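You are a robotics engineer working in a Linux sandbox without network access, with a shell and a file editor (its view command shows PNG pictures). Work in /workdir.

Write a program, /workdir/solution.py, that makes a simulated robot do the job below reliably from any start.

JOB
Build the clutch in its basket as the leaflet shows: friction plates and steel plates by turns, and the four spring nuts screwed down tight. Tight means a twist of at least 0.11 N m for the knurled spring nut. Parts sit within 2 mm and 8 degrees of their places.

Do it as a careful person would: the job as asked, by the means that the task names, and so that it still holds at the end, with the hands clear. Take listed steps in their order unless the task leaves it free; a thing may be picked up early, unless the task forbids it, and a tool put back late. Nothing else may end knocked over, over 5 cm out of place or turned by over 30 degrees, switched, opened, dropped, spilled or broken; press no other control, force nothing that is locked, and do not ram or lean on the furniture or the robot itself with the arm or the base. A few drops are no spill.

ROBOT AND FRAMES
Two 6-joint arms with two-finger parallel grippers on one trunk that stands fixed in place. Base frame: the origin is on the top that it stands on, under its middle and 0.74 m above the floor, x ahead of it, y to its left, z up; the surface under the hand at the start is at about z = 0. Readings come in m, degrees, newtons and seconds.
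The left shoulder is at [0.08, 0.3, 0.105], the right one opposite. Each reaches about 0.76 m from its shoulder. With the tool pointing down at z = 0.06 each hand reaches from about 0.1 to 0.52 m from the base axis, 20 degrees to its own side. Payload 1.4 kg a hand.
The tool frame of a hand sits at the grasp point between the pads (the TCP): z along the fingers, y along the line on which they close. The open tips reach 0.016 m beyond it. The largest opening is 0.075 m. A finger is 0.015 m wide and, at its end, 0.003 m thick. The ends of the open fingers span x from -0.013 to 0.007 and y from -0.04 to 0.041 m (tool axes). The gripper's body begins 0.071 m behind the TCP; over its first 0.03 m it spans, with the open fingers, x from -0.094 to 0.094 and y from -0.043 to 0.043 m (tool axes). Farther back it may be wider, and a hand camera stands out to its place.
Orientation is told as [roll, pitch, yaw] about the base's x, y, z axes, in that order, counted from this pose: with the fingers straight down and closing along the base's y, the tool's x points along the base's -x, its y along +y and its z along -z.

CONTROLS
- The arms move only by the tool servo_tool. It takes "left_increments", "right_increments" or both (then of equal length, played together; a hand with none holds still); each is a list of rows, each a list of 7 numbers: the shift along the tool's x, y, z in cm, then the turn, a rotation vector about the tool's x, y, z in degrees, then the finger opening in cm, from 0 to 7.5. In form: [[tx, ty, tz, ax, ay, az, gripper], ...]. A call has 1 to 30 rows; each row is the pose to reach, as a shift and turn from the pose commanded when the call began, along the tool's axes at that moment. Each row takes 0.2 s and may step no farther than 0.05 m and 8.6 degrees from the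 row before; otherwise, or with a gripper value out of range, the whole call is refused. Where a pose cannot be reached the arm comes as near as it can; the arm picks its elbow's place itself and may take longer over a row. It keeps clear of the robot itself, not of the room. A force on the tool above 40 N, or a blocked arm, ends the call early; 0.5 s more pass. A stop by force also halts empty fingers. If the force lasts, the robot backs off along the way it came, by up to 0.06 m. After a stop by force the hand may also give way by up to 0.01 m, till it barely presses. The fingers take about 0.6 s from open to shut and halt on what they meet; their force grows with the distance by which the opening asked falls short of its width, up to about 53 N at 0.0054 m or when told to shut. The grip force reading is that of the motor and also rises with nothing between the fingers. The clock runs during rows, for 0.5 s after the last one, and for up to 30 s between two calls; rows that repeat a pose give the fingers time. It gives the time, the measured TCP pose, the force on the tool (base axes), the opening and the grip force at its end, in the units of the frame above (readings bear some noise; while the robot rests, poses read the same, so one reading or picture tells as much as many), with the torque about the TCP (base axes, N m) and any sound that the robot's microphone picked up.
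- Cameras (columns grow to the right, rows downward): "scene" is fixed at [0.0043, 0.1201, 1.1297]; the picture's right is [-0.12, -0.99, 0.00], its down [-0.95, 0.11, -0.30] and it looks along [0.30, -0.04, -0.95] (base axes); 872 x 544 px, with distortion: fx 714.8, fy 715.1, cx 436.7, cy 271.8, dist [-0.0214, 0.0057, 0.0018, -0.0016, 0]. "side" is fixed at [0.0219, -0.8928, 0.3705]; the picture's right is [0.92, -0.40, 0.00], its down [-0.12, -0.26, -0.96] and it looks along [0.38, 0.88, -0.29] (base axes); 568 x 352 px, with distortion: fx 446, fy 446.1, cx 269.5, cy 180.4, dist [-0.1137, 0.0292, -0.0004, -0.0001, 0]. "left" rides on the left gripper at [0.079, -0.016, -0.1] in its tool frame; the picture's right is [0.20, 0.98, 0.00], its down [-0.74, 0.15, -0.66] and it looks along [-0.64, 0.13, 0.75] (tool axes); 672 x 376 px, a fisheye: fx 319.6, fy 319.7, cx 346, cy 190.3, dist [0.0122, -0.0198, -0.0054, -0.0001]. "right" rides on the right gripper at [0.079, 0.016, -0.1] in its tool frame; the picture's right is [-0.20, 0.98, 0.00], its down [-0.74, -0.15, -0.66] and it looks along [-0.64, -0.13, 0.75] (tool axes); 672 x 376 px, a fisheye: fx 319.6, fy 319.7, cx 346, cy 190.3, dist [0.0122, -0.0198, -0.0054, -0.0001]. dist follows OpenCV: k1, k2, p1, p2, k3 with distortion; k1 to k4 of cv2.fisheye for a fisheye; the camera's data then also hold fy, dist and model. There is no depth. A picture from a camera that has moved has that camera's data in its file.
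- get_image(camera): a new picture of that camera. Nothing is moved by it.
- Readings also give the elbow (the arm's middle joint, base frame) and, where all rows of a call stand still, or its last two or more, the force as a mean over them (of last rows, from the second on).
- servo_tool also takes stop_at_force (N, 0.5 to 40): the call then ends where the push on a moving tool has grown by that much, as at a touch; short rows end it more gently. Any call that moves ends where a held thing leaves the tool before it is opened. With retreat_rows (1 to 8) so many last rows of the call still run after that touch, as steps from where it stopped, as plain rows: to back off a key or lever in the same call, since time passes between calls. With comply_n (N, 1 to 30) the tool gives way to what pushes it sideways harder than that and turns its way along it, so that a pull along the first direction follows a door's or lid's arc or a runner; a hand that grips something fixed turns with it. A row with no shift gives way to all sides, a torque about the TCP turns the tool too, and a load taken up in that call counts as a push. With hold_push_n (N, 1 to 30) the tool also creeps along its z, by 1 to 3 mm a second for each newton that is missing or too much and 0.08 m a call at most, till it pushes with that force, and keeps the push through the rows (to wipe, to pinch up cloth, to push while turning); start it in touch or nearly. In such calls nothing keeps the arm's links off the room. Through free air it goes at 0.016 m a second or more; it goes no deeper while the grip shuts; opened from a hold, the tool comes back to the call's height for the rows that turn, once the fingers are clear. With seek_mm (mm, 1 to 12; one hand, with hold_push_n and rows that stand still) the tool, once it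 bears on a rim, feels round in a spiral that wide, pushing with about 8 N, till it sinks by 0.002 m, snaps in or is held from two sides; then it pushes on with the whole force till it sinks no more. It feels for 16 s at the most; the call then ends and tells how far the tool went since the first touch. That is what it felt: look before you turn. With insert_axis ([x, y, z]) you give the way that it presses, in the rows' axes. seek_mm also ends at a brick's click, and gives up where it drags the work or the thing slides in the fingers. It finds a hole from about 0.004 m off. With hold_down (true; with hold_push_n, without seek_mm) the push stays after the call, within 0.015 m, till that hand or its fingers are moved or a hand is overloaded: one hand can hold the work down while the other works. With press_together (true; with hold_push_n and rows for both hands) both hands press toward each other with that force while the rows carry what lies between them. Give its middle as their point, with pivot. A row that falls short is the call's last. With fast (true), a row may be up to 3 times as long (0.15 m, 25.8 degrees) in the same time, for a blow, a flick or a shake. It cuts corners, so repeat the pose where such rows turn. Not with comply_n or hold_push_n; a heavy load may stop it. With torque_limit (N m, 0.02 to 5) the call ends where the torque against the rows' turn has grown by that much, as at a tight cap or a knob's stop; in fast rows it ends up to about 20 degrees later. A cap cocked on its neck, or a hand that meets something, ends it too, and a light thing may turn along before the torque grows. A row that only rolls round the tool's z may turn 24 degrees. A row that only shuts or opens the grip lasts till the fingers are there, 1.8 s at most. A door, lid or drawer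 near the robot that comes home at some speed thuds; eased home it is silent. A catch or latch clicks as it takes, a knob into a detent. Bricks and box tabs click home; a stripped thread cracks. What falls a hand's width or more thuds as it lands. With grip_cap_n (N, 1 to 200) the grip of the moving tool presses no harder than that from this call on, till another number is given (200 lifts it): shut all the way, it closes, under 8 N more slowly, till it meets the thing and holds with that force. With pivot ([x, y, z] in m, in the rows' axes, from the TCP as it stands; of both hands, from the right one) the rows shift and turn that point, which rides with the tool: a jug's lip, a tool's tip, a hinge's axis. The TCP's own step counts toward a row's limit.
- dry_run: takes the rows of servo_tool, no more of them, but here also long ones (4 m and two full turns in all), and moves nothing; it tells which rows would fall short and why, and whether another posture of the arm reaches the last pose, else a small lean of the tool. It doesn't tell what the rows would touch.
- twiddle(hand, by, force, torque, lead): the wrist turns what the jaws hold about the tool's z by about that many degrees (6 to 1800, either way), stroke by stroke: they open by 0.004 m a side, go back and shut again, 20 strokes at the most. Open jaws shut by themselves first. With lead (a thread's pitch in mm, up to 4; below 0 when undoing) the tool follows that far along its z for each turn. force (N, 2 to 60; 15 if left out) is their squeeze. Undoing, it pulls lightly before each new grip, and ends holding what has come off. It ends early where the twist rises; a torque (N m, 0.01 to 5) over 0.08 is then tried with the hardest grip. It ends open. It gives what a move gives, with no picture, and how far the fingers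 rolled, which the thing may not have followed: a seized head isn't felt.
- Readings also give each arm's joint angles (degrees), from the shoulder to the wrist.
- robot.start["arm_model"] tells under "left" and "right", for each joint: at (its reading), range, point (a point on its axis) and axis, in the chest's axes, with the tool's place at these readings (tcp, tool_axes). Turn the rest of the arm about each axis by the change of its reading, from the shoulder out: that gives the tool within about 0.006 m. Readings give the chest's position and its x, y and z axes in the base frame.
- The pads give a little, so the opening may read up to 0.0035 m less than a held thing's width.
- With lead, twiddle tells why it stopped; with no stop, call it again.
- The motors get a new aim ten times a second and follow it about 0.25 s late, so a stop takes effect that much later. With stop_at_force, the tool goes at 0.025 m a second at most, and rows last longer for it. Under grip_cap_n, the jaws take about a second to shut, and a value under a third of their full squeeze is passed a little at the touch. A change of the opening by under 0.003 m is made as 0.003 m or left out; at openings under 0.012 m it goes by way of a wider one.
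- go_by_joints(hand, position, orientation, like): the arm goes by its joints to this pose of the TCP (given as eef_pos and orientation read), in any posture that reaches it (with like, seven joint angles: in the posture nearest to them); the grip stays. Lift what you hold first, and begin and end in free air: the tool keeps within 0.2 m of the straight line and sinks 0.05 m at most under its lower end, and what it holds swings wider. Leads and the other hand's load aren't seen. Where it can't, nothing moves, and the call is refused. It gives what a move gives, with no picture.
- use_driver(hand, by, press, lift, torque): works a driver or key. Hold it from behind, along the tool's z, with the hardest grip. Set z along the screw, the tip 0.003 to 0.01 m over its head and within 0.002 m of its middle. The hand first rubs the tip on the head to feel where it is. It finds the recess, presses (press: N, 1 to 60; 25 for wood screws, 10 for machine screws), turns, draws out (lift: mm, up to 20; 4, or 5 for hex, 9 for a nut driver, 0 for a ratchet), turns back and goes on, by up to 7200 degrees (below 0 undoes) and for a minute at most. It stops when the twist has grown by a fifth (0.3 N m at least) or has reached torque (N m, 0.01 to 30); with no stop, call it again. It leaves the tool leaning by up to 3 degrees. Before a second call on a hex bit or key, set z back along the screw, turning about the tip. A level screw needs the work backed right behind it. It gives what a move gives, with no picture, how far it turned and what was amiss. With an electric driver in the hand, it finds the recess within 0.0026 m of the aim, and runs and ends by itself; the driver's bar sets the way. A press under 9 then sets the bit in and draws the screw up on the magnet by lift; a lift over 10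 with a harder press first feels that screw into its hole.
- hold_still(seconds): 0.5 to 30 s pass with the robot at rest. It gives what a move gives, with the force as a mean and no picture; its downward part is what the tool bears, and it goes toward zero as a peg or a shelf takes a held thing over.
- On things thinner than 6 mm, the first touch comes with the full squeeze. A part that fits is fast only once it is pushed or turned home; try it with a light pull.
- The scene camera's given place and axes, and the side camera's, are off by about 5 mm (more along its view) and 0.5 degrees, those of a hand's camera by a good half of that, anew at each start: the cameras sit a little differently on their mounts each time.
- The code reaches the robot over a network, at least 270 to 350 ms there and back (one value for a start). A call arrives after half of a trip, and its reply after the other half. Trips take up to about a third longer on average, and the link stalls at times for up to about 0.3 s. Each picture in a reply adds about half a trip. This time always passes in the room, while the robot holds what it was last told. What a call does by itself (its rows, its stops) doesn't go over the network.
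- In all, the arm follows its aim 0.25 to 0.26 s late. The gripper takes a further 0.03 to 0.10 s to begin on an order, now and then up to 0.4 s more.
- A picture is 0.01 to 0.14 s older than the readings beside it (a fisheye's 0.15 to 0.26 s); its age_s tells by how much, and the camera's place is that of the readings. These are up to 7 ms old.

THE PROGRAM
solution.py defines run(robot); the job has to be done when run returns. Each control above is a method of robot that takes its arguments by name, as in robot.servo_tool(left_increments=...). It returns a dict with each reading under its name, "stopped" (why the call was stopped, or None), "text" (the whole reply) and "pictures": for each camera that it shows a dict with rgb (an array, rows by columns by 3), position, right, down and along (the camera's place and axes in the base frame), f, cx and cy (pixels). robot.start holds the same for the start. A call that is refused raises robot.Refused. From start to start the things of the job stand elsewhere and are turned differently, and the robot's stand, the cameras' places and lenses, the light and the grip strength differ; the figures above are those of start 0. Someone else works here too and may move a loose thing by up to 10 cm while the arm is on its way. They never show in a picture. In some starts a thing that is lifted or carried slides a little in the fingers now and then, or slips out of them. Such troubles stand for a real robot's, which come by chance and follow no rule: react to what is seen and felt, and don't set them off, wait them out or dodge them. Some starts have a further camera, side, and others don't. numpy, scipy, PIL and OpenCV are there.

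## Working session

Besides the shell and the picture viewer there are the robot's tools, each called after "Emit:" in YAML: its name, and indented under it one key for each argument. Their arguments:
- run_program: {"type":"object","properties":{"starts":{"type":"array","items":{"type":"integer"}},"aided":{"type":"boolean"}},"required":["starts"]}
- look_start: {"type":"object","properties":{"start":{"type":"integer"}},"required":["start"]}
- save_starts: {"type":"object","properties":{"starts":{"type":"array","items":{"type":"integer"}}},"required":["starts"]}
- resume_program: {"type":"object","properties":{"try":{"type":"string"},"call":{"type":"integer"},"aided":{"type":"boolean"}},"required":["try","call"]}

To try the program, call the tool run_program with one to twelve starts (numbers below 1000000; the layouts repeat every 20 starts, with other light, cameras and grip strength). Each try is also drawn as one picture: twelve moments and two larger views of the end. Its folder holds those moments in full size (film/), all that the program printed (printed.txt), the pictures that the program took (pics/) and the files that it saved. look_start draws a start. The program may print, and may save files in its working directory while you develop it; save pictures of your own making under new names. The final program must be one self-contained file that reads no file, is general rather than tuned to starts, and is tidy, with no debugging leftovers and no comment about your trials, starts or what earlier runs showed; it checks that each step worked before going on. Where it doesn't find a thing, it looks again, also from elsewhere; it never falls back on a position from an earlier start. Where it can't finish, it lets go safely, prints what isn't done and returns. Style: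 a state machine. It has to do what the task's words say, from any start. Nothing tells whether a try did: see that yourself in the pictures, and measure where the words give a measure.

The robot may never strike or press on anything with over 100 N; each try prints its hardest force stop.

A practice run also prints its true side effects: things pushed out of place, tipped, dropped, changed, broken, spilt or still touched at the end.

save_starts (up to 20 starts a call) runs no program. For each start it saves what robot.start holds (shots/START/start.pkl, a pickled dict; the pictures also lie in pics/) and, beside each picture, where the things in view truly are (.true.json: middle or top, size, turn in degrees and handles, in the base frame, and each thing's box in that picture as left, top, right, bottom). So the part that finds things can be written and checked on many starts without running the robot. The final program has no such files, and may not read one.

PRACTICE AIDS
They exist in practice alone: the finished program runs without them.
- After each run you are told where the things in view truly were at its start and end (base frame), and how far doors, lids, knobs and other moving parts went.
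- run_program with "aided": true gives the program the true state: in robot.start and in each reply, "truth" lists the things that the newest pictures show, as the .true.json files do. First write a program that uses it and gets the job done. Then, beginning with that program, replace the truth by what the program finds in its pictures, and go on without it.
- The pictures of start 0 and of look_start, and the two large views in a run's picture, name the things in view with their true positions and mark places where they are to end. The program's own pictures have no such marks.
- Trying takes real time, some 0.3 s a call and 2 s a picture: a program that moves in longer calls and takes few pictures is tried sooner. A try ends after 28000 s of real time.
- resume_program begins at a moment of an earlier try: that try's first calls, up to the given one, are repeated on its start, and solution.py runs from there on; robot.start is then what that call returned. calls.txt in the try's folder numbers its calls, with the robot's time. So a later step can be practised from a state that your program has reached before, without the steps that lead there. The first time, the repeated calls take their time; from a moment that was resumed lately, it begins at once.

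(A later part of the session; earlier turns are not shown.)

```bash
cd /workdir && cat src/h_scene.py src/i_close.py src/i_learn.py
```

```text
from g_world import *


# ---------------------------------------------------------------- searching the scene camera's picture

CELL = 2.0
FIELD = np.stack(np.meshgrid(np.arange(0, 780, CELL), np.arange(-640, 640, CELL), 15, indexing="ij"), -1)[:, :, 0]
BANDS = {  # colour, inner and outer radius, weight
    BASKET: [("grey", 0, 74, 0.7), ("blue", 66, 100, 2.0), ("grey", 110, 122, -0.5)],
    HUB: [("grey", 0, 51, 1.0), ("grey", 58, 68, -0.7)],
    PRESSURE: [("red", 0, 51, 1.0), ("red", 58, 66, -0.7)],
    FRICTION: [("brown", 43, 53, 1.0), ("brown", 30, 39, -0.7), ("brown", 57, 64, -0.7)],
    STEEL: [("grey", 43, 52, 1.0), ("grey", 0, 34, -0.8), ("grey", 57, 63, -0.5)]}
FLAT = np.array([8, 8, 0.5, 0.005, 0.005, 0.1])  # how far a level thing may stray in a fit


class Scene:
    """A picture of the whole bench; what has been found in it is struck out."""

    def __init__(self, picture, correction, arms):
        self.view = View(picture)
        self.view.pose = self.view.pose @ correction
        self.grid = self.view.pixels(FIELD).astype(np.float32)
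        self.open = np.zeros(self.view.free.shape, np.uint8)
        cv2.fillPoly(self.open, [self.grid[[15, 15, -15, -15], [0, -1, -1, 0]].astype(np.int32)], 1)
        ball = np.array([[x, y, z] for x in (-1, 1) for y in (-1, 1) for z in (-1, 1)])
        for arm in arms:
            tool, joints, _ = arm.chain.pose(arm.q, axes=True)
            self.strike(joints[0] + ball * [40, 105, 0] - joints[0, 2] * Z)
            links = [joints[0] * [1, 1, 0], *joints[1:5]]
            for a, b in zip(links, links[1:]):
                self.strike(np.vstack([a + ball * [42, 42, 25], b + ball * [42, 42, 25]]))
            self.strike(carry(tool, np.vstack(hand_points(arm.width))))
        self.strike(np.vstack([np.c_[around(58, 0, 12), np.full(12, z)] for z in (0, 25)]))

    def realigned(self, seen, true):
        """The change of the camera's pose that shows the true places where things were seen."""
        pixels, change, spread = self.view.pixels(np.array(seen)), np.zeros(6), np.r_[[8] * 3, [0.012] * 3]
        for attempt in range(8):
            trials = self.view.pose @ from_twist(change + np.vstack([np.zeros(6), np.diag(spread) * 1e-3]))
            misses = (self.view.lens(carry(inv(trials), np.array(true))) - pixels).reshape(7, -1) / 0.6
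            slope = (misses[1:] - misses[0]) * 1e3
            weighed = slope / (1 + misses[0] ** 2 / 9 * (attempt > 0))
            change -= spread * np.linalg.solve(weighed @ slope.T + np.eye(6), weighed @ misses[0] + change / spread)
        return from_twist(change)

    def strike(self, points, grow=1):
        hull = cv2.convexHull(self.view.pixels(points).round().astype(np.int32))
        cv2.fillConvexPoly(self.open, hull, 0)
        cv2.polylines(self.open, [hull], True, 0, grow)

    def strike_thing(self, thing):
        if thing.kind in PLATES:
            rim = self.view.pixels(carry(thing.pose, np.c_[around(48, 0, 36), np.ones(36)]))
            cv2.polylines(self.open, [rim.round().astype(np.int32)], True, 0, 15)
            for tab in around(57, 0, 6) if thing.kind is FRICTION else []:
                self.strike(carry(thing.pose, np.c_[tab + around(8, 0, 8), np.ones(8)]))
        else:
            self.strike(carry(thing.pose, thing.kind.hull[:8] if thing.kind is LEAFLET else thing.kind.hull), 3)

    def plan(self, colour, struck=True):
        """A colour's map, seen from straight above."""
        return cv2.remap(self.view.colour(colour) * (self.open if struck else 1), self.grid, None, cv2.INTER_LINEAR)

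    def match(self, kind, guesses, radius, spread=FLAT, others=()):
        fits = [fit(kind.shape, T, [self.view], spread, (3, 2, 2, 1.5, 1.5), others)
                for T in scan(kind.shape, guesses, self.view, radius, 2, others)]
        return max(fits, key=lambda found: found.score, default=Fit(guesses[0]))

    def leaflet(self):
        grey, best = self.plan("grey", False), (-np.inf,)
        ahead, aside = np.mgrid[-30:31, -125:126] * CELL
        for yaw in np.arange(-20, 21, 4) * DEG:
            x, y = ahead * np.cos(yaw) + aside * np.sin(yaw), aside * np.cos(yaw) - ahead * np.sin(yaw)
            depth = np.minimum(x, 208 + 0.15 * x - np.abs(y))
            bands = [(low < depth) & (depth < low + 12) for low in (0, -12)]
            scores = cv2.filter2D(grey, -1, bands[0] / bands[0].sum() - bands[1] / bands[1].sum())
            best = max(best, (scores.max(), yaw, scores.argmax()))
        foot = self.view.ground(self.grid.reshape(-1, 2)[best[2]], 0)[0]
        guesses = [level(*foot, best[1] + turn * DEG) @ frame(about(Y, LEAFLET_LEAN)) for turn in (-2, 0, 2)]
        return Thing(LEAFLET, self.match(LEAFLET, guesses, 8, [5, 8, 3, 0.01, 0.08, 0.03]).pose) if best[0] > 0.4 else None

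    def large(self, kind, count):
        """The best matches for a large part, by colour first and then by its edges."""
        radii, scores = norm(np.moveaxis(np.mgrid[-62:63, -62:63], 0, -1)) * CELL, 0
        for colour, inner, outer, weight in BANDS[kind]:
            band = (inner <= radii) & (radii < outer)
            scores = scores + cv2.filter2D(self.plan(colour), -1, band * weight / band.sum())
        found = []
        while len(found) < count and scores.max() > 0.45:
            index = np.unravel_index(scores.argmax(), scores.shape)
            scores[norm(FIELD - FIELD[index]) < 30] = 0
            base = RAIL_TOP * (kind not in (BASKET, HUB))
            x, y, _ = self.view.ground(self.grid[index], base + kind.hull[:, 2].max() / 5)[0]
            guesses = level(x, y, base, np.arange(0, kind.period, 6 * DEG))
            best = self.match(kind, guesses, 8, LOOSE * [1, 1, 0.1, 1, 1, 1] if kind is PRESSURE else FLAT)
            found.append(Thing(kind, best.pose))
            self.strike_thing(found[-1])
        return found

    def tray(self, side, plates):
        """A tray's pose, from the square that its plates lie on and then from its own edges."""
        cells = np.c_[around(PITCH / 2 ** 0.5, 45, 4), np.zeros(4)]
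        spots = np.array([plate.at * [1, 1, 0] for plate in plates])
        poses = np.array([level(*spot, yaw) @ level(*-cell)
                          for spot in spots for cell in cells for yaw in np.arange(-30, 30) * DEG])
        misses = spots[:, None] - carry(poses, cells)[:, None]
        best = (np.minimum(norm(misses).min(2), 15) ** 2).sum(1).argmin()
        return shifted(poses[best], misses[best][norm(misses[best]) < 15].mean(0))

    def small(self, kind, count):
        """Blobs of a small part's colour, the likeliest in size first."""
        share = self.view.colour(kind.colour) * self.open
        if kind.colour == "grey":
            share = share * (cv2.dilate(self.view.colour("blue") * self.open, np.ones((5, 5))) < 0.8)
        ranked = []
        for contour in cv2.findContours((share > 0.5).astype(np.uint8), cv2.RETR_EXTERNAL, cv2.CHAIN_APPROX_NONE)[0]:
            rim = self.view.ground(contour[:, 0], TRAY_TOP + 5)
            middle, sides, _ = cv2.minAreaRect(rim[:, :2].astype(np.float32))
            miss = abs(min(sides) + 1 - 2 * kind.radius) + max(0, max(sides) - 2 * kind.size)
            if miss < 7 and len(contour) >= 8:
                ranked.append((miss + max(0, abs(middle[1]) - 450) / 10, middle, rim))
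        found = []
        for miss, middle, rim in sorted(ranked, key=lambda item: item[0])[:count]:
            self.strike(rim, 3)
            found.append(Thing(kind, level(*middle, TRAY_TOP + 5)))
        return found
from h_scene import *


# ---------------------------------------------------------------- measuring with a hand's camera

GOOD = 0.4  # the score of a fit that can be trusted
FLIP = frame(about(X, np.pi))
SPIRAL = np.arange(90) + 0.5
AXES = about(Z, SPIRAL * 2.39996)[..., 0] * np.sqrt(1 - (1 - SPIRAL / 45) ** 2)[:, None] + Z * (1 - SPIRAL / 45)[:, None]


def in_sight(thing, view, share=0.4):
    return (norm(thing.at - view.pose[:3, 3]) < 290
            and len(view.outline(thing.kind.shape, thing.pose)[0]) > share * len(thing.kind.shape.points))


def varied(T, rises=(0,), turns=(0,), tilts=(0,)):
    """Poses near one; the angles are in degrees."""
    leans = [frame(about(axis, tilt * DEG)) for tilt in tilts for axis in np.c_[around(1, 0, 6), np.zeros(6)][:6 if tilt else 1]]
    return [shifted(T, Z * rise) @ lean @ level(yaw=turn * DEG) for rise in rises for turn in turns for lean in leans]


def measure_large(kind, guesses, view, radius, others=(), spread=LOOSE):
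    """The best fit of a part near some guessed poses."""
    fits = [fit(kind.shape, T, [view], spread, others=others) for T in scan(kind.shape, guesses, view, radius, 1.5, others)]
    best = max(fits, key=lambda found: found.score, default=Fit(guesses[0]))
    return fit(kind.shape, best.pose, [view], spread, (3, 2, 1.5), others)


def find_blob(kind, near, view, things, reach):
    """The outline of the patch of a small part's colour that lies nearest to a point."""
    mask = (view.colour(kind.colour) > 0.5).astype(np.uint8)
    if kind.colour == "grey":
        mask[cv2.dilate(view.colour("blue"), np.ones((7, 7))) > 0.8] = 0
    centre, scale = view.pixels(near), view.focal[0] / norm(near - view.pose[:3, 3])
    close = np.hypot(columns - centre[0], rows - centre[1]) < (reach + 2 * kind.size) * scale
    mask[rows[~close], columns[~close]] = 0
    if close.any() and kind.colour != "brass":
        pixels = np.c_[columns[close], rows[close]]
        heights = np.arange(TRAY_TOP + 12, -1, -3) if kind.colour == "blue" else np.arange(70, -1, -2)
        points = np.array([view.ground(pixels, z) for z in heights])
        for thing in things:
            if kind.colour == "grey" and thing.kind in (BASKET, LEAFLET, *LARGE) and norm(thing.at - near) < thing.kind.size + 70:
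                column, row = pixels[(thing.distance(points) < 1.5).any(0)].T
                mask[row, column] = 0
    mask = cv2.morphologyEx(mask, cv2.MORPH_CLOSE, np.ones((3, 3)))
    mask = cv2.morphologyEx(mask, cv2.MORPH_OPEN, np.ones((3, 3)))
    best = (reach, None)
    for contour in cv2.findContours(mask, cv2.RETR_EXTERNAL, cv2.CHAIN_APPROX_NONE)[0]:
        hull = cv2.convexHull(contour)
        size = np.sqrt(cv2.contourArea(hull) / np.pi) / scale / kind.radius
        if 0.6 < size < 1.9:
            best = min(best, (norm(centroid(hull) - centre) / scale, hull), key=lambda item: item[0])
    return best[1]


def centroid(hull):
    moments = cv2.moments(hull.astype(np.float32))
    return np.array([moments["m10"], moments["m01"]]) / (moments["m00"] + 1e-9)


def overlap(kind, T, view, blob):
    """How well a pose's silhouette covers a blob; bright steel mirrors the wood, so its blob is smaller."""
    hull = cv2.convexHull(view.pixels(carry(T, kind.hull)).astype(np.float32))
    common = cv2.intersectConvexConvex(hull, blob.astype(np.float32))[0]
    spare = (cv2.contourArea(hull) - common) * (0.25 if kind.colour == "grey" else 1)
    return common / (cv2.contourArea(blob) + spare)


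def fuse(fits, floor):
    """The mean of several fits of a round part, each weighed by what it knows."""
    first, normal, pull = fits[0].pose, 0, 0
    for found in fits:
        turn = np.kron(np.eye(2), first[:3, :3].T @ found.pose[:3, :3])
        scale = whitener(found.information, floor) @ turn.T
        relative = inv(first) @ found.pose
        normal = normal + scale.T @ scale
        pull = pull + scale.T @ scale @ to_twist(frame(tipped(relative[:3, 2]), relative[:3, 3]))
    return first @ from_twist(np.linalg.solve(normal, pull))


def measure_small(kind, near, views, things, reach=22):
    """A small part's pose, however it lies, from pictures taken from different sides."""
    others = hiders(thing for thing in things if thing.kind in (BASKET, *LARGE) and norm(thing.at - near) < 150)
    blobs = [(view, find_blob(kind, near, view, things, reach)) for view in views]
    blobs = [(view, blob) for view, blob in blobs if blob is not None]
    if len(blobs) < 2:
        return Fit(level(*near))
    normal, pull = np.eye(3) / 100, near / 100
    for view, blob in blobs:
        across = np.eye(3) - np.outer(*[view.rays(centroid(blob))[0]] * 2)
        normal, pull = normal + across, pull + across @ view.pose[:3, 3]
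    middle = np.linalg.solve(normal, pull)
    axes = np.vstack([Z, np.c_[around(1, 0, 24), np.zeros(24)][:24 if kind is PIN else 12], AXES[:90 if kind is PIN else 45]])
    rated = []
    for axis in axes:
        T = frame(tipped(axis), middle)
        poses = [(scan(kind.shape, [T], view, 4, 1, others) or [T])[0] for view, _ in blobs]
        rated.append((sum(overlap(kind, pose, view, blob) + view.likeness(kind.shape, pose, others)
                          for pose, (view, blob) in zip(poses, blobs)), poses))
    best = Fit(level(*near))
    for _, poses in rated[:1] + sorted(rated[1:], key=lambda item: -item[0])[:5]:
        for lean in (0.15, 0.02):
            fits = [fit(kind.shape, pose, [view], [3, 3, 3, lean, lean, 0.01], (3, 2, 2, 1.5), others)
                    for pose, (view, _) in zip(poses, blobs)]
            if any(found.information is None for found in fits):
                break
            T = fuse(fits, [0.7] * 3 + [0.03] * 3)
            poses = [frame(T[:3, :3], found.pose[:3, 3]) for found in fits]
        else:
            score = np.mean([found.score * overlap(kind, found.pose, view, blob) ** 0.7 for found, (view, blob) in zip(fits, blobs)])
            best = max(best, Fit(T, score + 0.03 * (abs(wrap(tilt_of(T), 90 * DEG)) < 8 * DEG)), key=lambda found: found.score)
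    return best


def resting(kind, T, trays):
    """Sets a measured small part down on the surface under it, squarely if it stands or lies."""
    axis = T[:3, 2] * (-1 if kind is not PIN and T[2, 2] < 0 else 1)
    tilt, heading = np.arccos(np.clip(axis[2], -1, 1)), np.arctan2(axis[1], axis[0])
    if abs(wrap(tilt, 90 * DEG)) < 8 * DEG:
        tilt -= wrap(tilt, 90 * DEG)
    T = level(*T[:3, 3], heading) @ frame(about(Y, tilt))
    lowest = carry(T, kind.hull)[:, 2].min()
    on_tray = min(tray.distance(T[:3, 3] * [1, 1, 0]) for tray in trays)
    floors = [z for z, there in ((0, on_tray > -8), (TRAY_TOP, on_tray < 6)) if there]
    rise = min((z - lowest for z in floors), key=abs)
    return shifted(T, Z * rise * (abs(rise) < 5.5))
from i_close import *


# ---------------------------------------------------------------- learning the arms' errors

class Calibration:
    """Finds both arms' errors from how level things of known height look from many postures."""

    def __init__(self, arms):
        self.arms = arms
        self.sightings = {arm: [] for arm in arms}
        self.mounts = {}
        self.places = {}

    def fit_mount(self, arm, views):
        """Where the camera sits, from the outline of the fingers at several openings."""
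        T, prior = inv(arm.mount), np.diag(ERROR_SPREAD[21:] ** -2)
        outlines = [finger_outline(view.width, arm.mount[1, 3]) for view in views]
        for reach in (18, 14, 10, 8, 6, 5, 4, 3, 2, 2, 1.5):
            found = []
            for view, outline in zip(views, outlines):
                pixels, normals, slope = view.normals(view.pose @ T, outline.points, outline.tangents)
                found.append((slope, *view.nearest_edges(pixels, normals, reach)))
            slope, offset, strength = map(np.concatenate, zip(*found))
            strayed, change = to_twist(arm.mount @ T), np.zeros(6)
            for _ in range(4):
                weighed = slope.T * strength / (1 + ((offset - slope @ change) / (0.3 * reach)) ** 2)
                change = np.linalg.solve(weighed @ slope + prior, weighed @ offset - prior @ strayed)
            T = T @ from_twist(change)
        self.mounts[arm] = inv(T), whitener(weighed @ slope / 4, [0.15] * 3 + [0.002] * 3)
        arm.errors[21:] = to_twist(inv(T @ arm.mount))
        return np.mean(strength * np.exp(-(offset - slope @ change) ** 2 / 0.8))

    def study(self, view, things):
        """Measures those of the things that a picture shows, and brings the errors and the things up to date."""
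        place_view(view)
        sightings = self.sightings[view.arm]
        known = {sighting[0] for sighting in sightings}
        for thing in things:
            if in_sight(thing, view):
                if thing in known and len(sightings) >= 4:
                    found = measure_large(thing.kind, [thing.pose], view, 15)
                else:
                    found = measure_large(thing.kind, varied(thing.pose, (-8, 0, 8), (-3, 0, 3)), view, 36)
                if found.score > GOOD:
                    z = RAIL_TOP * (thing.kind in PLATES)
                    self.places.setdefault(thing, np.array([*found.pose[:2, 3], z, yaw_of(found.pose)]))
                    sightings.append((thing, view.q, inv(view.pose) @ found.pose,
                                      whitener(found.information, [0.3] * 3 + [0.002] * 3)))
        self.solve(2)
        for thing in self.places:
            thing.pose = self.place(thing)

    def place(self, key):
        return level(*self.places[key])

    def solve(self, rounds=4):
        keys = list(self.places)
        size = 27 * len(self.arms) + 3 * len(keys)
        nudge = np.r_[ERROR_SPREAD, 5, 5, 0.05] * 1e-3
        trials = np.vstack([np.zeros(30), np.diag(nudge)])[:, None]
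        for _ in range(rounds):
            normal, pull = np.eye(size) * 1e-6, np.zeros(size)

            def take(columns, values):
                slope = ((values[1:len(columns) + 1] - values[0]) / nudge[:len(columns), None]).T
                weight = 1 / (1 + values[0] @ values[0] / 12)
                normal[np.ix_(columns, columns)] += weight * slope.T @ slope
                pull[columns] -= weight * slope.T @ values[0]

            for number, arm in enumerate(self.arms):
                own = np.arange(27) + 27 * number
                errors = arm.errors + trials[..., :27]
                normal[own, own] += ERROR_SPREAD ** -2
                pull[own] -= arm.errors * ERROR_SPREAD ** -2
                if arm in self.mounts:
                    eye, scale = self.mounts[arm]
                    take(own, to_twist(eye @ inv(arm.eye(errors[:, 0]))) @ scale.T)
                if self.sightings[arm]:
                    names, q, seen, scales = zip(*self.sightings[arm])
                    places = np.array([self.places[name] for name in names]) + np.insert(trials[..., 27:], 2, 0, -1)
                    cameras = arm.pose(np.array(q), errors) @ arm.eye(errors)
                    misses = to_twist(inv(cameras @ np.array(seen)) @ level(*np.moveaxis(places, -1, 0)))
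                    for k, name in enumerate(names):
                        take(np.r_[own, size - 3 * (len(keys) - keys.index(name)) + np.arange(3)], misses[:, k] @ scales[k].T)
            change = np.linalg.solve(normal, pull)
            for number, arm in enumerate(self.arms):
                arm.errors = arm.errors + change[27 * number:][:27]
            for key, step in zip(keys, change[27 * len(self.arms):].reshape(-1, 3)):
                self.places[key] = self.places[key] + np.insert(step, 2, 0)
```

```bash
cd /workdir && cat src/j_plan.py src/k_clutch.py src/k_hand.py
```

```text
from i_learn import *


# ---------------------------------------------------------------- choosing a grasp

NUT_OPENING = 26.5


def side_grips(kind, width, low, high, tilts, places=(level(),), step=2.0, extra=0.0):
    """Ways to pinch a part across the y axis of each place, on the line from low to high along its z.

    Each is the tool's pose in the part's frame, the part's width there, and a cost.
    """
    grips, line = [], np.linspace(low, high, 17)[:, None] * Z
    offsets = np.stack(np.meshgrid(np.arange(-4, 5, 2), 0, np.arange(TIP - 13.5, TIP + 7, step)), -1).reshape(-1, 3)
    fingers = np.vstack([hand_points(width)[0], hand_points(width + 6)[0]])
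    for tilt in tilts:
        tools = frame(about(Y, tilt * DEG) @ DOWN, Z * (low + high) / 2) @ frame(p=-offsets)
        x, _, z = np.moveaxis(carry(inv(tools), line), -1, 0)
        inside = np.minimum.reduce([TIP + 1 - z, FINGER_BACK - x, 0.72 * (x - np.interp(-z, -FINGER[:, 0], FINGER[:, 1]))])
        hold = np.clip(inside / 3.5, 0, 1).mean(1) * (high - low) / min(high - low, 10)
        costs = 2.5 * np.maximum(1 - hold, 0) + 0.02 * np.abs(offsets[:, 0]) + 0.01 * np.abs(offsets[:, 2] - 9) + extra
        for place in places:
            good = (hold > 0.33) & (kind.shape.distance(carry(place @ tools, fingers)).min(1) > -0.9)
            grips += [(place @ tool, width, cost) for tool, cost in zip(tools[good], costs[good])]
    return grips


def rim_grips(kind, inner, outer, thick, turn, extra=0.0):
    places = [level(yaw=turn * DEG) @ level((inner + outer) / 2, yaw=side * np.pi / 2) for side in (1, -1)]
    return [grip for grip in side_grips(kind, outer - inner, 0, thick, range(-20, 21, 10), places, 1.0, extra)
            if carry(grip[0], Z[None] * TIP)[0, 2] > -4.5]


def round_grips(kind, low, high, step=2.0):
    return side_grips(kind, 2 * kind.radius, low, high, range(-90, 91, 10), step=step)


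def end_grips(kind):
    across = frame(np.array([Y, Z, X]).T)
    return side_grips(kind, 2 * kind.hull[:, 2].max(), -kind.radius + 1, kind.radius - 1, [0], [across, FLIP @ across], extra=0.5)


def all_grips():
    return {
        SPACER: round_grips(SPACER, -4, 4, 1.0),
        HUB: side_grips(HUB, 68, 38, 56, range(-30, 31, 10), [level(yaw=45 * DEG)], 4.0),
        FRICTION: rim_grips(FRICTION, 41.9, 60, 3, 0) + rim_grips(FRICTION, 41.9, 53.3, 3, 30, 0.5),
        STEEL: rim_grips(STEEL, 38.35, 53, 2, 0),
        PRESSURE: side_grips(PRESSURE, 35.2, 10, 24, range(-30, 31, 10), level(yaw=np.arange(0, 90, 15) * DEG), 3.0),
        BEARING: round_grips(BEARING, -6, 6),
        PIN: round_grips(PIN, 0, 11),
        SPRING: round_grips(SPRING, -10, 10) + end_grips(SPRING),
        NUT: round_grips(NUT, -6, 6) + end_grips(NUT)}


def turns_of(kind):
    return level(yaw=np.arange(0, 2 * np.pi - 0.01, kind.period or 15 * DEG))


def hand_cloud(*widths):
    """Points on the hand at these openings, and the further room that each point needs."""
    fingers = np.vstack([hand_points(width)[0] for width in widths])
    body = hand_points(widths[0])[1]
    return np.vstack([fingers, body]), np.r_[np.zeros(len(fingers)), np.full(len(body), 6.0)]


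def awkwardness(arm, tools, steepest):
    """The cost of poses for their lean and for the arm's posture; infinite where it cannot take them."""
    lean = np.arccos(np.clip(-tools[..., 2, 2], -1, 1)) / DEG
    costs = np.full(lean.shape, np.inf)
    tried = lean < steepest
    if tried.any():
        poses = tools[tried]
        camera = (poses @ arm.mount)[:, :3, 3]
        wrist = poses[:, :3, 3] - poses[:, :3, :3] @ arm.chain.hand
        room = np.minimum(norm((camera - arm.chain.base)[:, :2]) - np.interp(camera[:, 2], [100, 160], [165, 125]),
                          norm((wrist - arm.chain.base)[:, :2]) - 135)
        costs[tried] = (lean[tried] / 38) ** 2 + arm.strain(poses) + np.where(room > 0, np.maximum(25 - room, 0) / 50, np.inf)
    return costs


def crowding(things, tools, widths, least, ample):
    """The cost of poses for what is near the hand; infinite where less than the least room is left."""
    points, slack = hand_cloud(*widths)
    room = gaps(things, carry(tools, points) + 1.5 * Z, ample, slack)
    return np.where(room.min(0) > least, (((ample - room) / (ample - least)) ** 2).sum(0), np.inf)


class Move:
    """A part's way in one grasp: pick and goal are its poses, grip is the tool's pose in its frame."""

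    def __init__(self, cost, arm=None, pick=None, grip=None, width=None, gap=None, goal=None):
        self.cost, self.arm, self.pick, self.grip, self.width, self.gap, self.goal = cost, arm, pick, grip, width, gap, goal


def plan_move(arms, thing, grips, things, goals, goal_costs, hover, steepest, banned=(), swing=0.0):
    """The cheapest grasp that suits both where the part is and one of its goal poses, with room to swing it there."""
    picks = thing.pose @ turns_of(thing.kind)
    if thing.kind in SMALL and thing.kind is not PIN:
        picks = np.concatenate([picks, picks @ FLIP])
    tools, widths, own = map(np.array, zip(*grips))
    room = (1.8, 5.0) if thing.kind in PLATES else (0.6, 2.5)
    options = []
    for arm in arms:
        taking = awkwardness(arm, picks @ tools[:, None], 50) + own[:, None]
        for tool in banned:
            apart = to_twist(inv(tool) @ picks @ tools[:, None])
            taking += 1.5 * ((norm(apart[..., :3]) < 15) & (norm(apart[..., 3:]) < 25 * DEG))
        usable = np.isfinite(taking).any(1)
        giving = awkwardness(arm, goals @ tools[usable, None], steepest) + goal_costs
        options += [(take.min() + give.min(), arm, k, take, give) for k, take, give in zip(np.flatnonzero(usable), taking[usable], giving)]
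    best = Move(np.inf)
    for bound, arm, k, take, give in sorted(options, key=lambda option: option[0]):
        if bound >= best.cost:
            break
        choices = []
        for gap, extra in ((min(6, (OPEN - widths[k]) / 2), 0), (3, 0.6)):
            tried = np.flatnonzero(take + give.min() + extra < best.cost)
            if len(tried):
                costs = take[tried] + extra + crowding(things, picks[tried] @ tools[k], (widths[k] + 2 * gap, widths[k]), 1.8, 4.5)
                choices.append((costs.min(), gap, tried[costs.argmin()]))
        cost, gap, pick = min(choices)
        tried = np.flatnonzero(give + cost < best.cost)
        if len(tried):
            placed = goals[tried] @ tools[k]
            raised = shifted(placed, np.maximum(hover - goals[tried, 2, 3], 0)[:, None] * Z)
            costs = cost + give[tried] + arm.strain(raised) + crowding(things, placed, (widths[k] + 4, widths[k]), *room)
            costs += np.minimum(arm.strain(goals[tried] @ level(yaw=-swing) @ tools[k]), 2) * (swing > 0)
            if costs.min() < best.cost:
                best = Move(costs.min(), arm, picks[pick], tools[k], widths[k], gap, goals[tried[costs.argmin()]])
    return best


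def stroke_room(arm, centre, grip, things, sweep=150):
    """For each turn of a nut's pose in steps of 5 degrees clockwise, how many more steps the hand can give it."""
    tools = centre @ level(yaw=-np.arange(0, 360, 5) * DEG) @ grip
    free = np.isfinite(awkwardness(arm, tools, 50) + crowding(things, tools, (NUT_OPENING,), -0.5, 1))
    ahead = (np.arange(72)[:, None] + np.arange(sweep // 5 + 1)) % 72
    return np.cumprod(free[ahead], 1).sum(1) - 1, awkwardness(arm, tools, 50)[ahead]


def plan_stroke(arm, centre, things):
    """The grip on a nut from which the hand can turn it farthest, and the angles of that stroke."""
    options = []
    for tilt in (0, -10, 10, -20, 20):
        grip = frame(about(Y, tilt * DEG) @ DOWN) @ frame(p=[0, 0, 3.5 - TIP])
        room, costs = stroke_room(arm, centre, grip, things)
        first = np.argmax(room - np.minimum(costs, 1).mean(1))
        options.append((room[first] - 0.4 * abs(tilt), level(yaw=-5 * first * DEG) @ grip, room[first]))
    _, grip, room = max(options, key=lambda option: option[0])
    return grip, -np.arange(room + 1) * 5 * DEG
from i_close import *


# ---------------------------------------------------------------- the clutch

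THREAD = 6.0  # how far over its seat a nut rests on the stud before it is screwed down


class Step:
    """A part and its seat on the basket. entry: the height over the seat at which it starts to engage;
    drops: the heights over the seat at which it may be let go; tolerance: how well it must be lined up."""

    def __init__(self, kind, seat, entry, drops, drop_cost, tolerance):
        self.kind, self.seat, self.entry = kind, seat, entry
        self.drops, self.drop_cost, self.tolerance = np.array(drops, float), drop_cost, tolerance
        self.rides = kind not in (SPACER, FRICTION)
        self.highest = int(entry - 4 * (kind is STEEL))


def leaflet_steps():
    steps = [Step(SPACER, level(z=36), 37, [1, 8, 15, 22, 28], 0.03, 1.2),
             Step(HUB, level(z=40), 30, [1, 6], 0.2, 1.0)]
    height = 44.5
    for kind in (FRICTION, STEEL) * 3 + (FRICTION,):
        steps.append(Step(kind, level(z=height), 70 - height, np.arange(70, 80) - height, 0.1, 0.8))
        height += 3 if kind is FRICTION else 2
    steps += [Step(PRESSURE, level(z=62.8), 41, [1, 6, 10, 14, 18, 22], 0.06, 1.0),
              Step(BEARING, level(z=86.8), 6, [0.5, 2], 0.3, 0.8),
              Step(PIN, level(z=92.8), 13, [0.5, 3, 6], 0.15, 0.6)]
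    steps += [Step(SPRING, level(*post, 82), 33, [1, 6, 11, 16], 0.05, 1.0) for post in POSTS]
    return steps + [Step(NUT, level(*post, 101), 9, [THREAD], 0, 0.7) for post in POSTS]


STEPS = leaflet_steps()


class Clutch:
    """What is built so far. The hub, with all that rides on it, turns freely about the shaft by twist."""

    def __init__(self, basket):
        self.basket, self.parts, self.twist = basket, [], 0.0

    @property
    def step(self):
        return STEPS[len(self.parts)]

    def seat(self, step):
        return self.basket.pose @ level(yaw=self.twist * step.rides) @ step.seat

    def turn_to(self, twist):
        self.twist = twist
        for part, step in zip(self.parts, STEPS):
            part.pose, part.close = self.seat(step), True

    def add(self, part):
        self.parts.append(part)
        self.turn_to(self.twist)

    def hiders(self, offset):
        return [(part.kind.shape, offset @ part.pose) for part in [self.basket] + self.parts]

    def register(self, view, load=()):
        """Finds the basket and the hub's twist in a picture; gives what takes their poses to the hand's frame."""
        found = measure_large(BASKET, varied(self.basket.pose, (-4, 0, 4)), view, 9, hiders(self.parts) + list(load))
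        if found.score < 0.3:
            raise Trouble("the basket is not to be made out")
        offset, rotor = found.pose @ inv(self.basket.pose), Shape()
        for step in STEPS[1:len(self.parts)]:
            if step.rides:
                rotor.join(step.kind.shape, step.seat[:3, 3])
        if not len(rotor.points):
            return offset
        others = self.hiders(offset)[:1] + list(load)
        guesses = found.pose @ level(yaw=self.twist + np.arange(-24, 25, 2) * DEG)
        guess = max(guesses, key=lambda T: view.likeness(rotor, T, others))
        turned = fit(rotor, guess, [view], [0.1, 0.1, 0.1, 0.001, 0.001, 0.05], (3, 2, 1.5, 1.5), others)
        if turned.score > 0.3 and turned.count > 40:
            self.turn_to(yaw_of(inv(found.pose) @ turned.pose))
        return offset

    def find_due(self, view):
        """Looks for the part that is due at and over its seat; gives the seat and the fit, in the hand's frame."""
        kind = self.step.kind
        offset = self.register(view, [(kind.shape, self.seat(self.step))] if kind in (HUB, *PLATES) else [])
        seat, others = offset @ self.seat(self.step), self.hiders(offset)
        if kind in LARGE:
            turns = np.arange(-kind.period / 2, kind.period / 2, 5 * DEG) / DEG
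            guesses = varied(seat, range(0, self.step.highest, 4), (0,), (0, 7, 14)) + varied(seat, [self.step.highest], turns)
            return seat, measure_large(kind, guesses, view, 3, others, [3, 3, 3, 0.05, 0.05, 0.05])
        fits = [fit(kind.shape, seat @ level(z=rise), [view], [0.3, 0.3, 3, 0.02, 0.02, 0.001], (3, 2, 2, 1.5), others)
                for rise in range(0, 13, 2)]
        return seat, max(fits, key=lambda found: found.score)
from j_plan import *
from k_clutch import *


# ---------------------------------------------------------------- an arm at work

STANCES = np.array(np.meshgrid([0, 12, 25, 38], [-20, 0, 20], np.arange(-105, 106, 35), [170, 205, 250])).reshape(4, -1)


class Hand(Arm):
    """An arm that finds its way among the things on the bench, looks at them and carries them."""

    def __init__(self, robot, side, things):
        super().__init__(robot, side)
        self.things = things
        self.load, self.held = None, None  # the part in the fingers, and its pose in the tool's frame
        self.margin = 35.0
        self.parked = self.calibrated = False

    def obstacles(self):
        return [thing for thing in self.things if thing is not self.load]

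    def cloud(self):
        points = hand_cloud(max(self.width, self.grip))[0]
        return np.vstack([points, carry(self.held, self.load.kind.hull)]) if self.load else points

    def go(self, path, **options):
        self.parked = False
        if not self.follow(path, **options):
            raise Trouble(f"the {self.side} arm stopped short: {self.reply['stopped'] or 'out of its reach'}")

    def straight(self, goal, **options):
        self.go(self.eased(between(self.pose(), goal, np.linspace(0.2, 1, 5))), **options)

    def arrive(self, goal, tolerance=1.3):
        """Goes straight to a pose; if it comes to rest beside it, it backs off and comes again, aiming off by that much."""
        aim = goal
        for attempt in range(4):
            if attempt:
                self.straight(aim @ frame(p=-12 * Z), pace=0.4, rest=0)
            run_up = norm(aim[:3, 3] - self.pose()[:3, 3]) > 6 or attempt
            self.straight(aim, pace=0.2, free=False)
            miss = goal[:3, 3] - self.pose()[:3, 3]
            if norm(miss) < tolerance + 0.3 * attempt:
                return
            aim = shifted(aim, np.clip(miss, -3, 3) * (0.8 if run_up else 0))

    def travel(self, goal):
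        """Goes to a pose in an arc over whatever is in between."""
        start = self.pose()
        way = to_twist(inv(start) @ goal)
        count = 4 + int(max(norm(way[:3]) / 15, norm(way[3:]) / (7 * DEG)))
        path = self.pose(np.linspace(self.q, self.joints(goal), count))
        out = (path[:, :3, 3] - self.chain.base) * [1, 1, 0]
        bulge = np.clip(215 - norm(out), 0, 8 * np.minimum(np.arange(count), np.arange(count)[::-1]))
        path = shifted(path, unit(out) * bulge[:, None])
        lifts = np.arange(0, 190, 10.0)
        raised = self.eased(shifted(path[:, None], lifts[:, None] * Z))
        room = gaps(self.obstacles(), carry(raised, self.cloud()), self.margin + 6 * bool(self.load)).min(0)
        heights = path[:, 2, 3] + lifts[room.argmax(1)]
        heights = np.maximum.reduce([heights, np.r_[heights[1:], 0], np.r_[0, heights[:-1]]])
        for _ in range(count * count):
            heights[1:-1] = np.maximum(heights[1:-1], (heights[2:] + heights[:-2]) / 2)
        path[:, 2, 3] = heights
        path, pace = self.eased(path), 0.7 if self.load else 1.0
        if heights[0] > start[2, 3] + 8:
            self.straight(path[0], pace=pace, rest=0)
        if heights[-1] > goal[2, 3] + 8:
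            self.go(path, pace=pace, rest=0)
            self.straight(goal, pace=0.5)
        else:
            self.go(np.concatenate([path[:-1], [goal]]), pace=pace)

    def facing(self, target, lean=0, sway=0, roll=0):
        heading = np.arctan2(*(target - self.chain.base)[1::-1])
        return about(Z, heading) @ about(Y, -lean * DEG) @ about(X, sway * DEG) @ about(Z, roll * DEG) @ DOWN

    def park(self):
        if not self.parked:
            spot = np.array([20, self.sign * 540, 170.0])
            self.travel(self.eased(frame(self.facing(spot, 10), spot)))
            self.parked = True
        if not self.sure:
            self.rejoin()

    def snap(self):
        return take_view(self, self.robot.get_image(camera=self.side)["pictures"][self.side])

    def look(self, target, unlike=(), wish=None, farther=0):
        """Takes a picture of a point: steeply and from another side than the given views, or as wished."""
        lean, sway, roll, distance = STANCES
        R = self.facing(target, lean, sway, roll)
        sight = R @ unit(np.array([-0.45, 0.09 * self.sign, 0.89]))
        eyes = target - sight * (distance + farther)[:, None]
        poses = frame(R, eyes - R @ self.eye()[:3, 3])
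        costs = 0.2 * awkwardness(self, poses, 50) + (distance - 170) / 60
        if wish is None:
            costs += (np.arccos(-sight[:, 2]) / (45 * DEG)) ** 2 + 0.15 * norm(self.joints(poses) - self.q) + np.abs(sway) / 80
        else:
            costs += np.abs(lean - wish[0]) / 15 + np.abs(roll - wish[1]) / 35 + np.abs(sway) / 10
        for view in unlike:
            costs += np.maximum(45 - np.arccos(np.clip(sight @ unit(target - view.pose[:3, 3]), -1, 1)) / DEG, 0) / 10
        rays = target + (eyes - target)[:, None] * np.linspace(0.12, 0.8, 18)[:, None]
        tall = [thing for thing in self.things if thing.kind not in SMALL and norm((thing.at - target)[:2]) > 20]
        costs += 0.3 * (8 - gaps(tall, rays, 8).min(0))
        costs[gaps(self.obstacles(), carry(poses, self.cloud()), self.margin).min(0) < self.margin] = np.inf
        if not np.isfinite(costs.min()):
            raise Trouble(f"the {self.side} hand cannot look at {target.round()}")
        self.travel(poses[costs.argmin()])
        return self.snap()

    def settle(self, goal, point, tolerance):
        """Comes down to a pose, and again from above until this point of the tool is near enough its place."""
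        for attempt in range(3):
            if attempt or self.pose()[2, 3] < goal[2, 3] + 4:
                self.straight(shifted(goal, 7 * Z), pace=0.25, rest=0)
            self.straight(goal, pace=0.12)
            miss = (carry(goal, point[None]) - carry(self.pose(), point[None]))[0]
            if norm(miss[:2]) < tolerance * (1 + 0.2 * attempt) and abs(miss[2]) < 2:
                return

    def squeeze(self, width):
        """Shuts the fingers gently on something this wide; tells whether they hold it."""
        self.set_grip(width + 2, 2)
        self.set_grip(0, 4)
        return self.holds(width)

    def holds(self, width):
        return self.grip == 0 and -4.5 < self.width - width < 2

    def take(self, thing, pose):
        self.load, self.held, self.bare_sag = thing, inv(self.pose()) @ pose, self.sag

    def sink(self, goal, slack):
        """Lowers the load to a pose, feeling about if it stays too far above; tells whether it came near enough."""
        self.straight(goal, pace=0.07, free=False)
        angles = np.arange(0, 4 * np.pi, 0.5)
        for radius in (2, 4):
            if self.pose()[2, 3] > goal[2, 3] + slack:
                spiral = about(Z, angles)[..., 0] * radius * np.sin(angles / 4)[:, None]
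                self.go(shifted(goal, np.vstack([spiral, 0 * Z])), pace=0.04, free=False)
        return self.pose()[2, 3] <= goal[2, 3] + slack

    def twist(self, centres, grip, torque):
        """Turns what the fingers hold through these poses; gives the pose reached and whether the torque stopped it."""
        stopped = not self.follow(shifted(centres @ grip, -1.5 * Z), free=False, torque_limit=torque)
        if stopped and "torque" not in (self.reply["stopped"] or ""):
            raise Trouble(f"the {self.side} arm stopped short in a turn")
        reached = np.abs(yaw_of(inv(centres @ grip @ frame(DOWN)) @ self.pose() @ frame(DOWN))).argmin()
        self.straight(centres[reached] @ grip, free=False, rest=0)
        return reached, stopped

    def let_go(self, opening, clear=0.0):
        """Opens the fingers and draws them straight back, until their tips are over the given height."""
        self.set_grip(opening, 6)
        if self.load:
            self.load, self.sag = None, self.bare_sag
        tool = self.pose()
        back = max(25, (clear - carry(tool, Z[None] * TIP)[0, 2]) / max(-tool[2, 2], 0.5))
        self.straight(tool @ frame(p=-25 * Z), pace=0.25, rest=2 * (back == 25))
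        if back > 25:
            self.straight(self.eased(shifted(tool @ frame(p=-25 * Z), (25 - back) * tool[2, 2] * Z)), pace=0.5)
```

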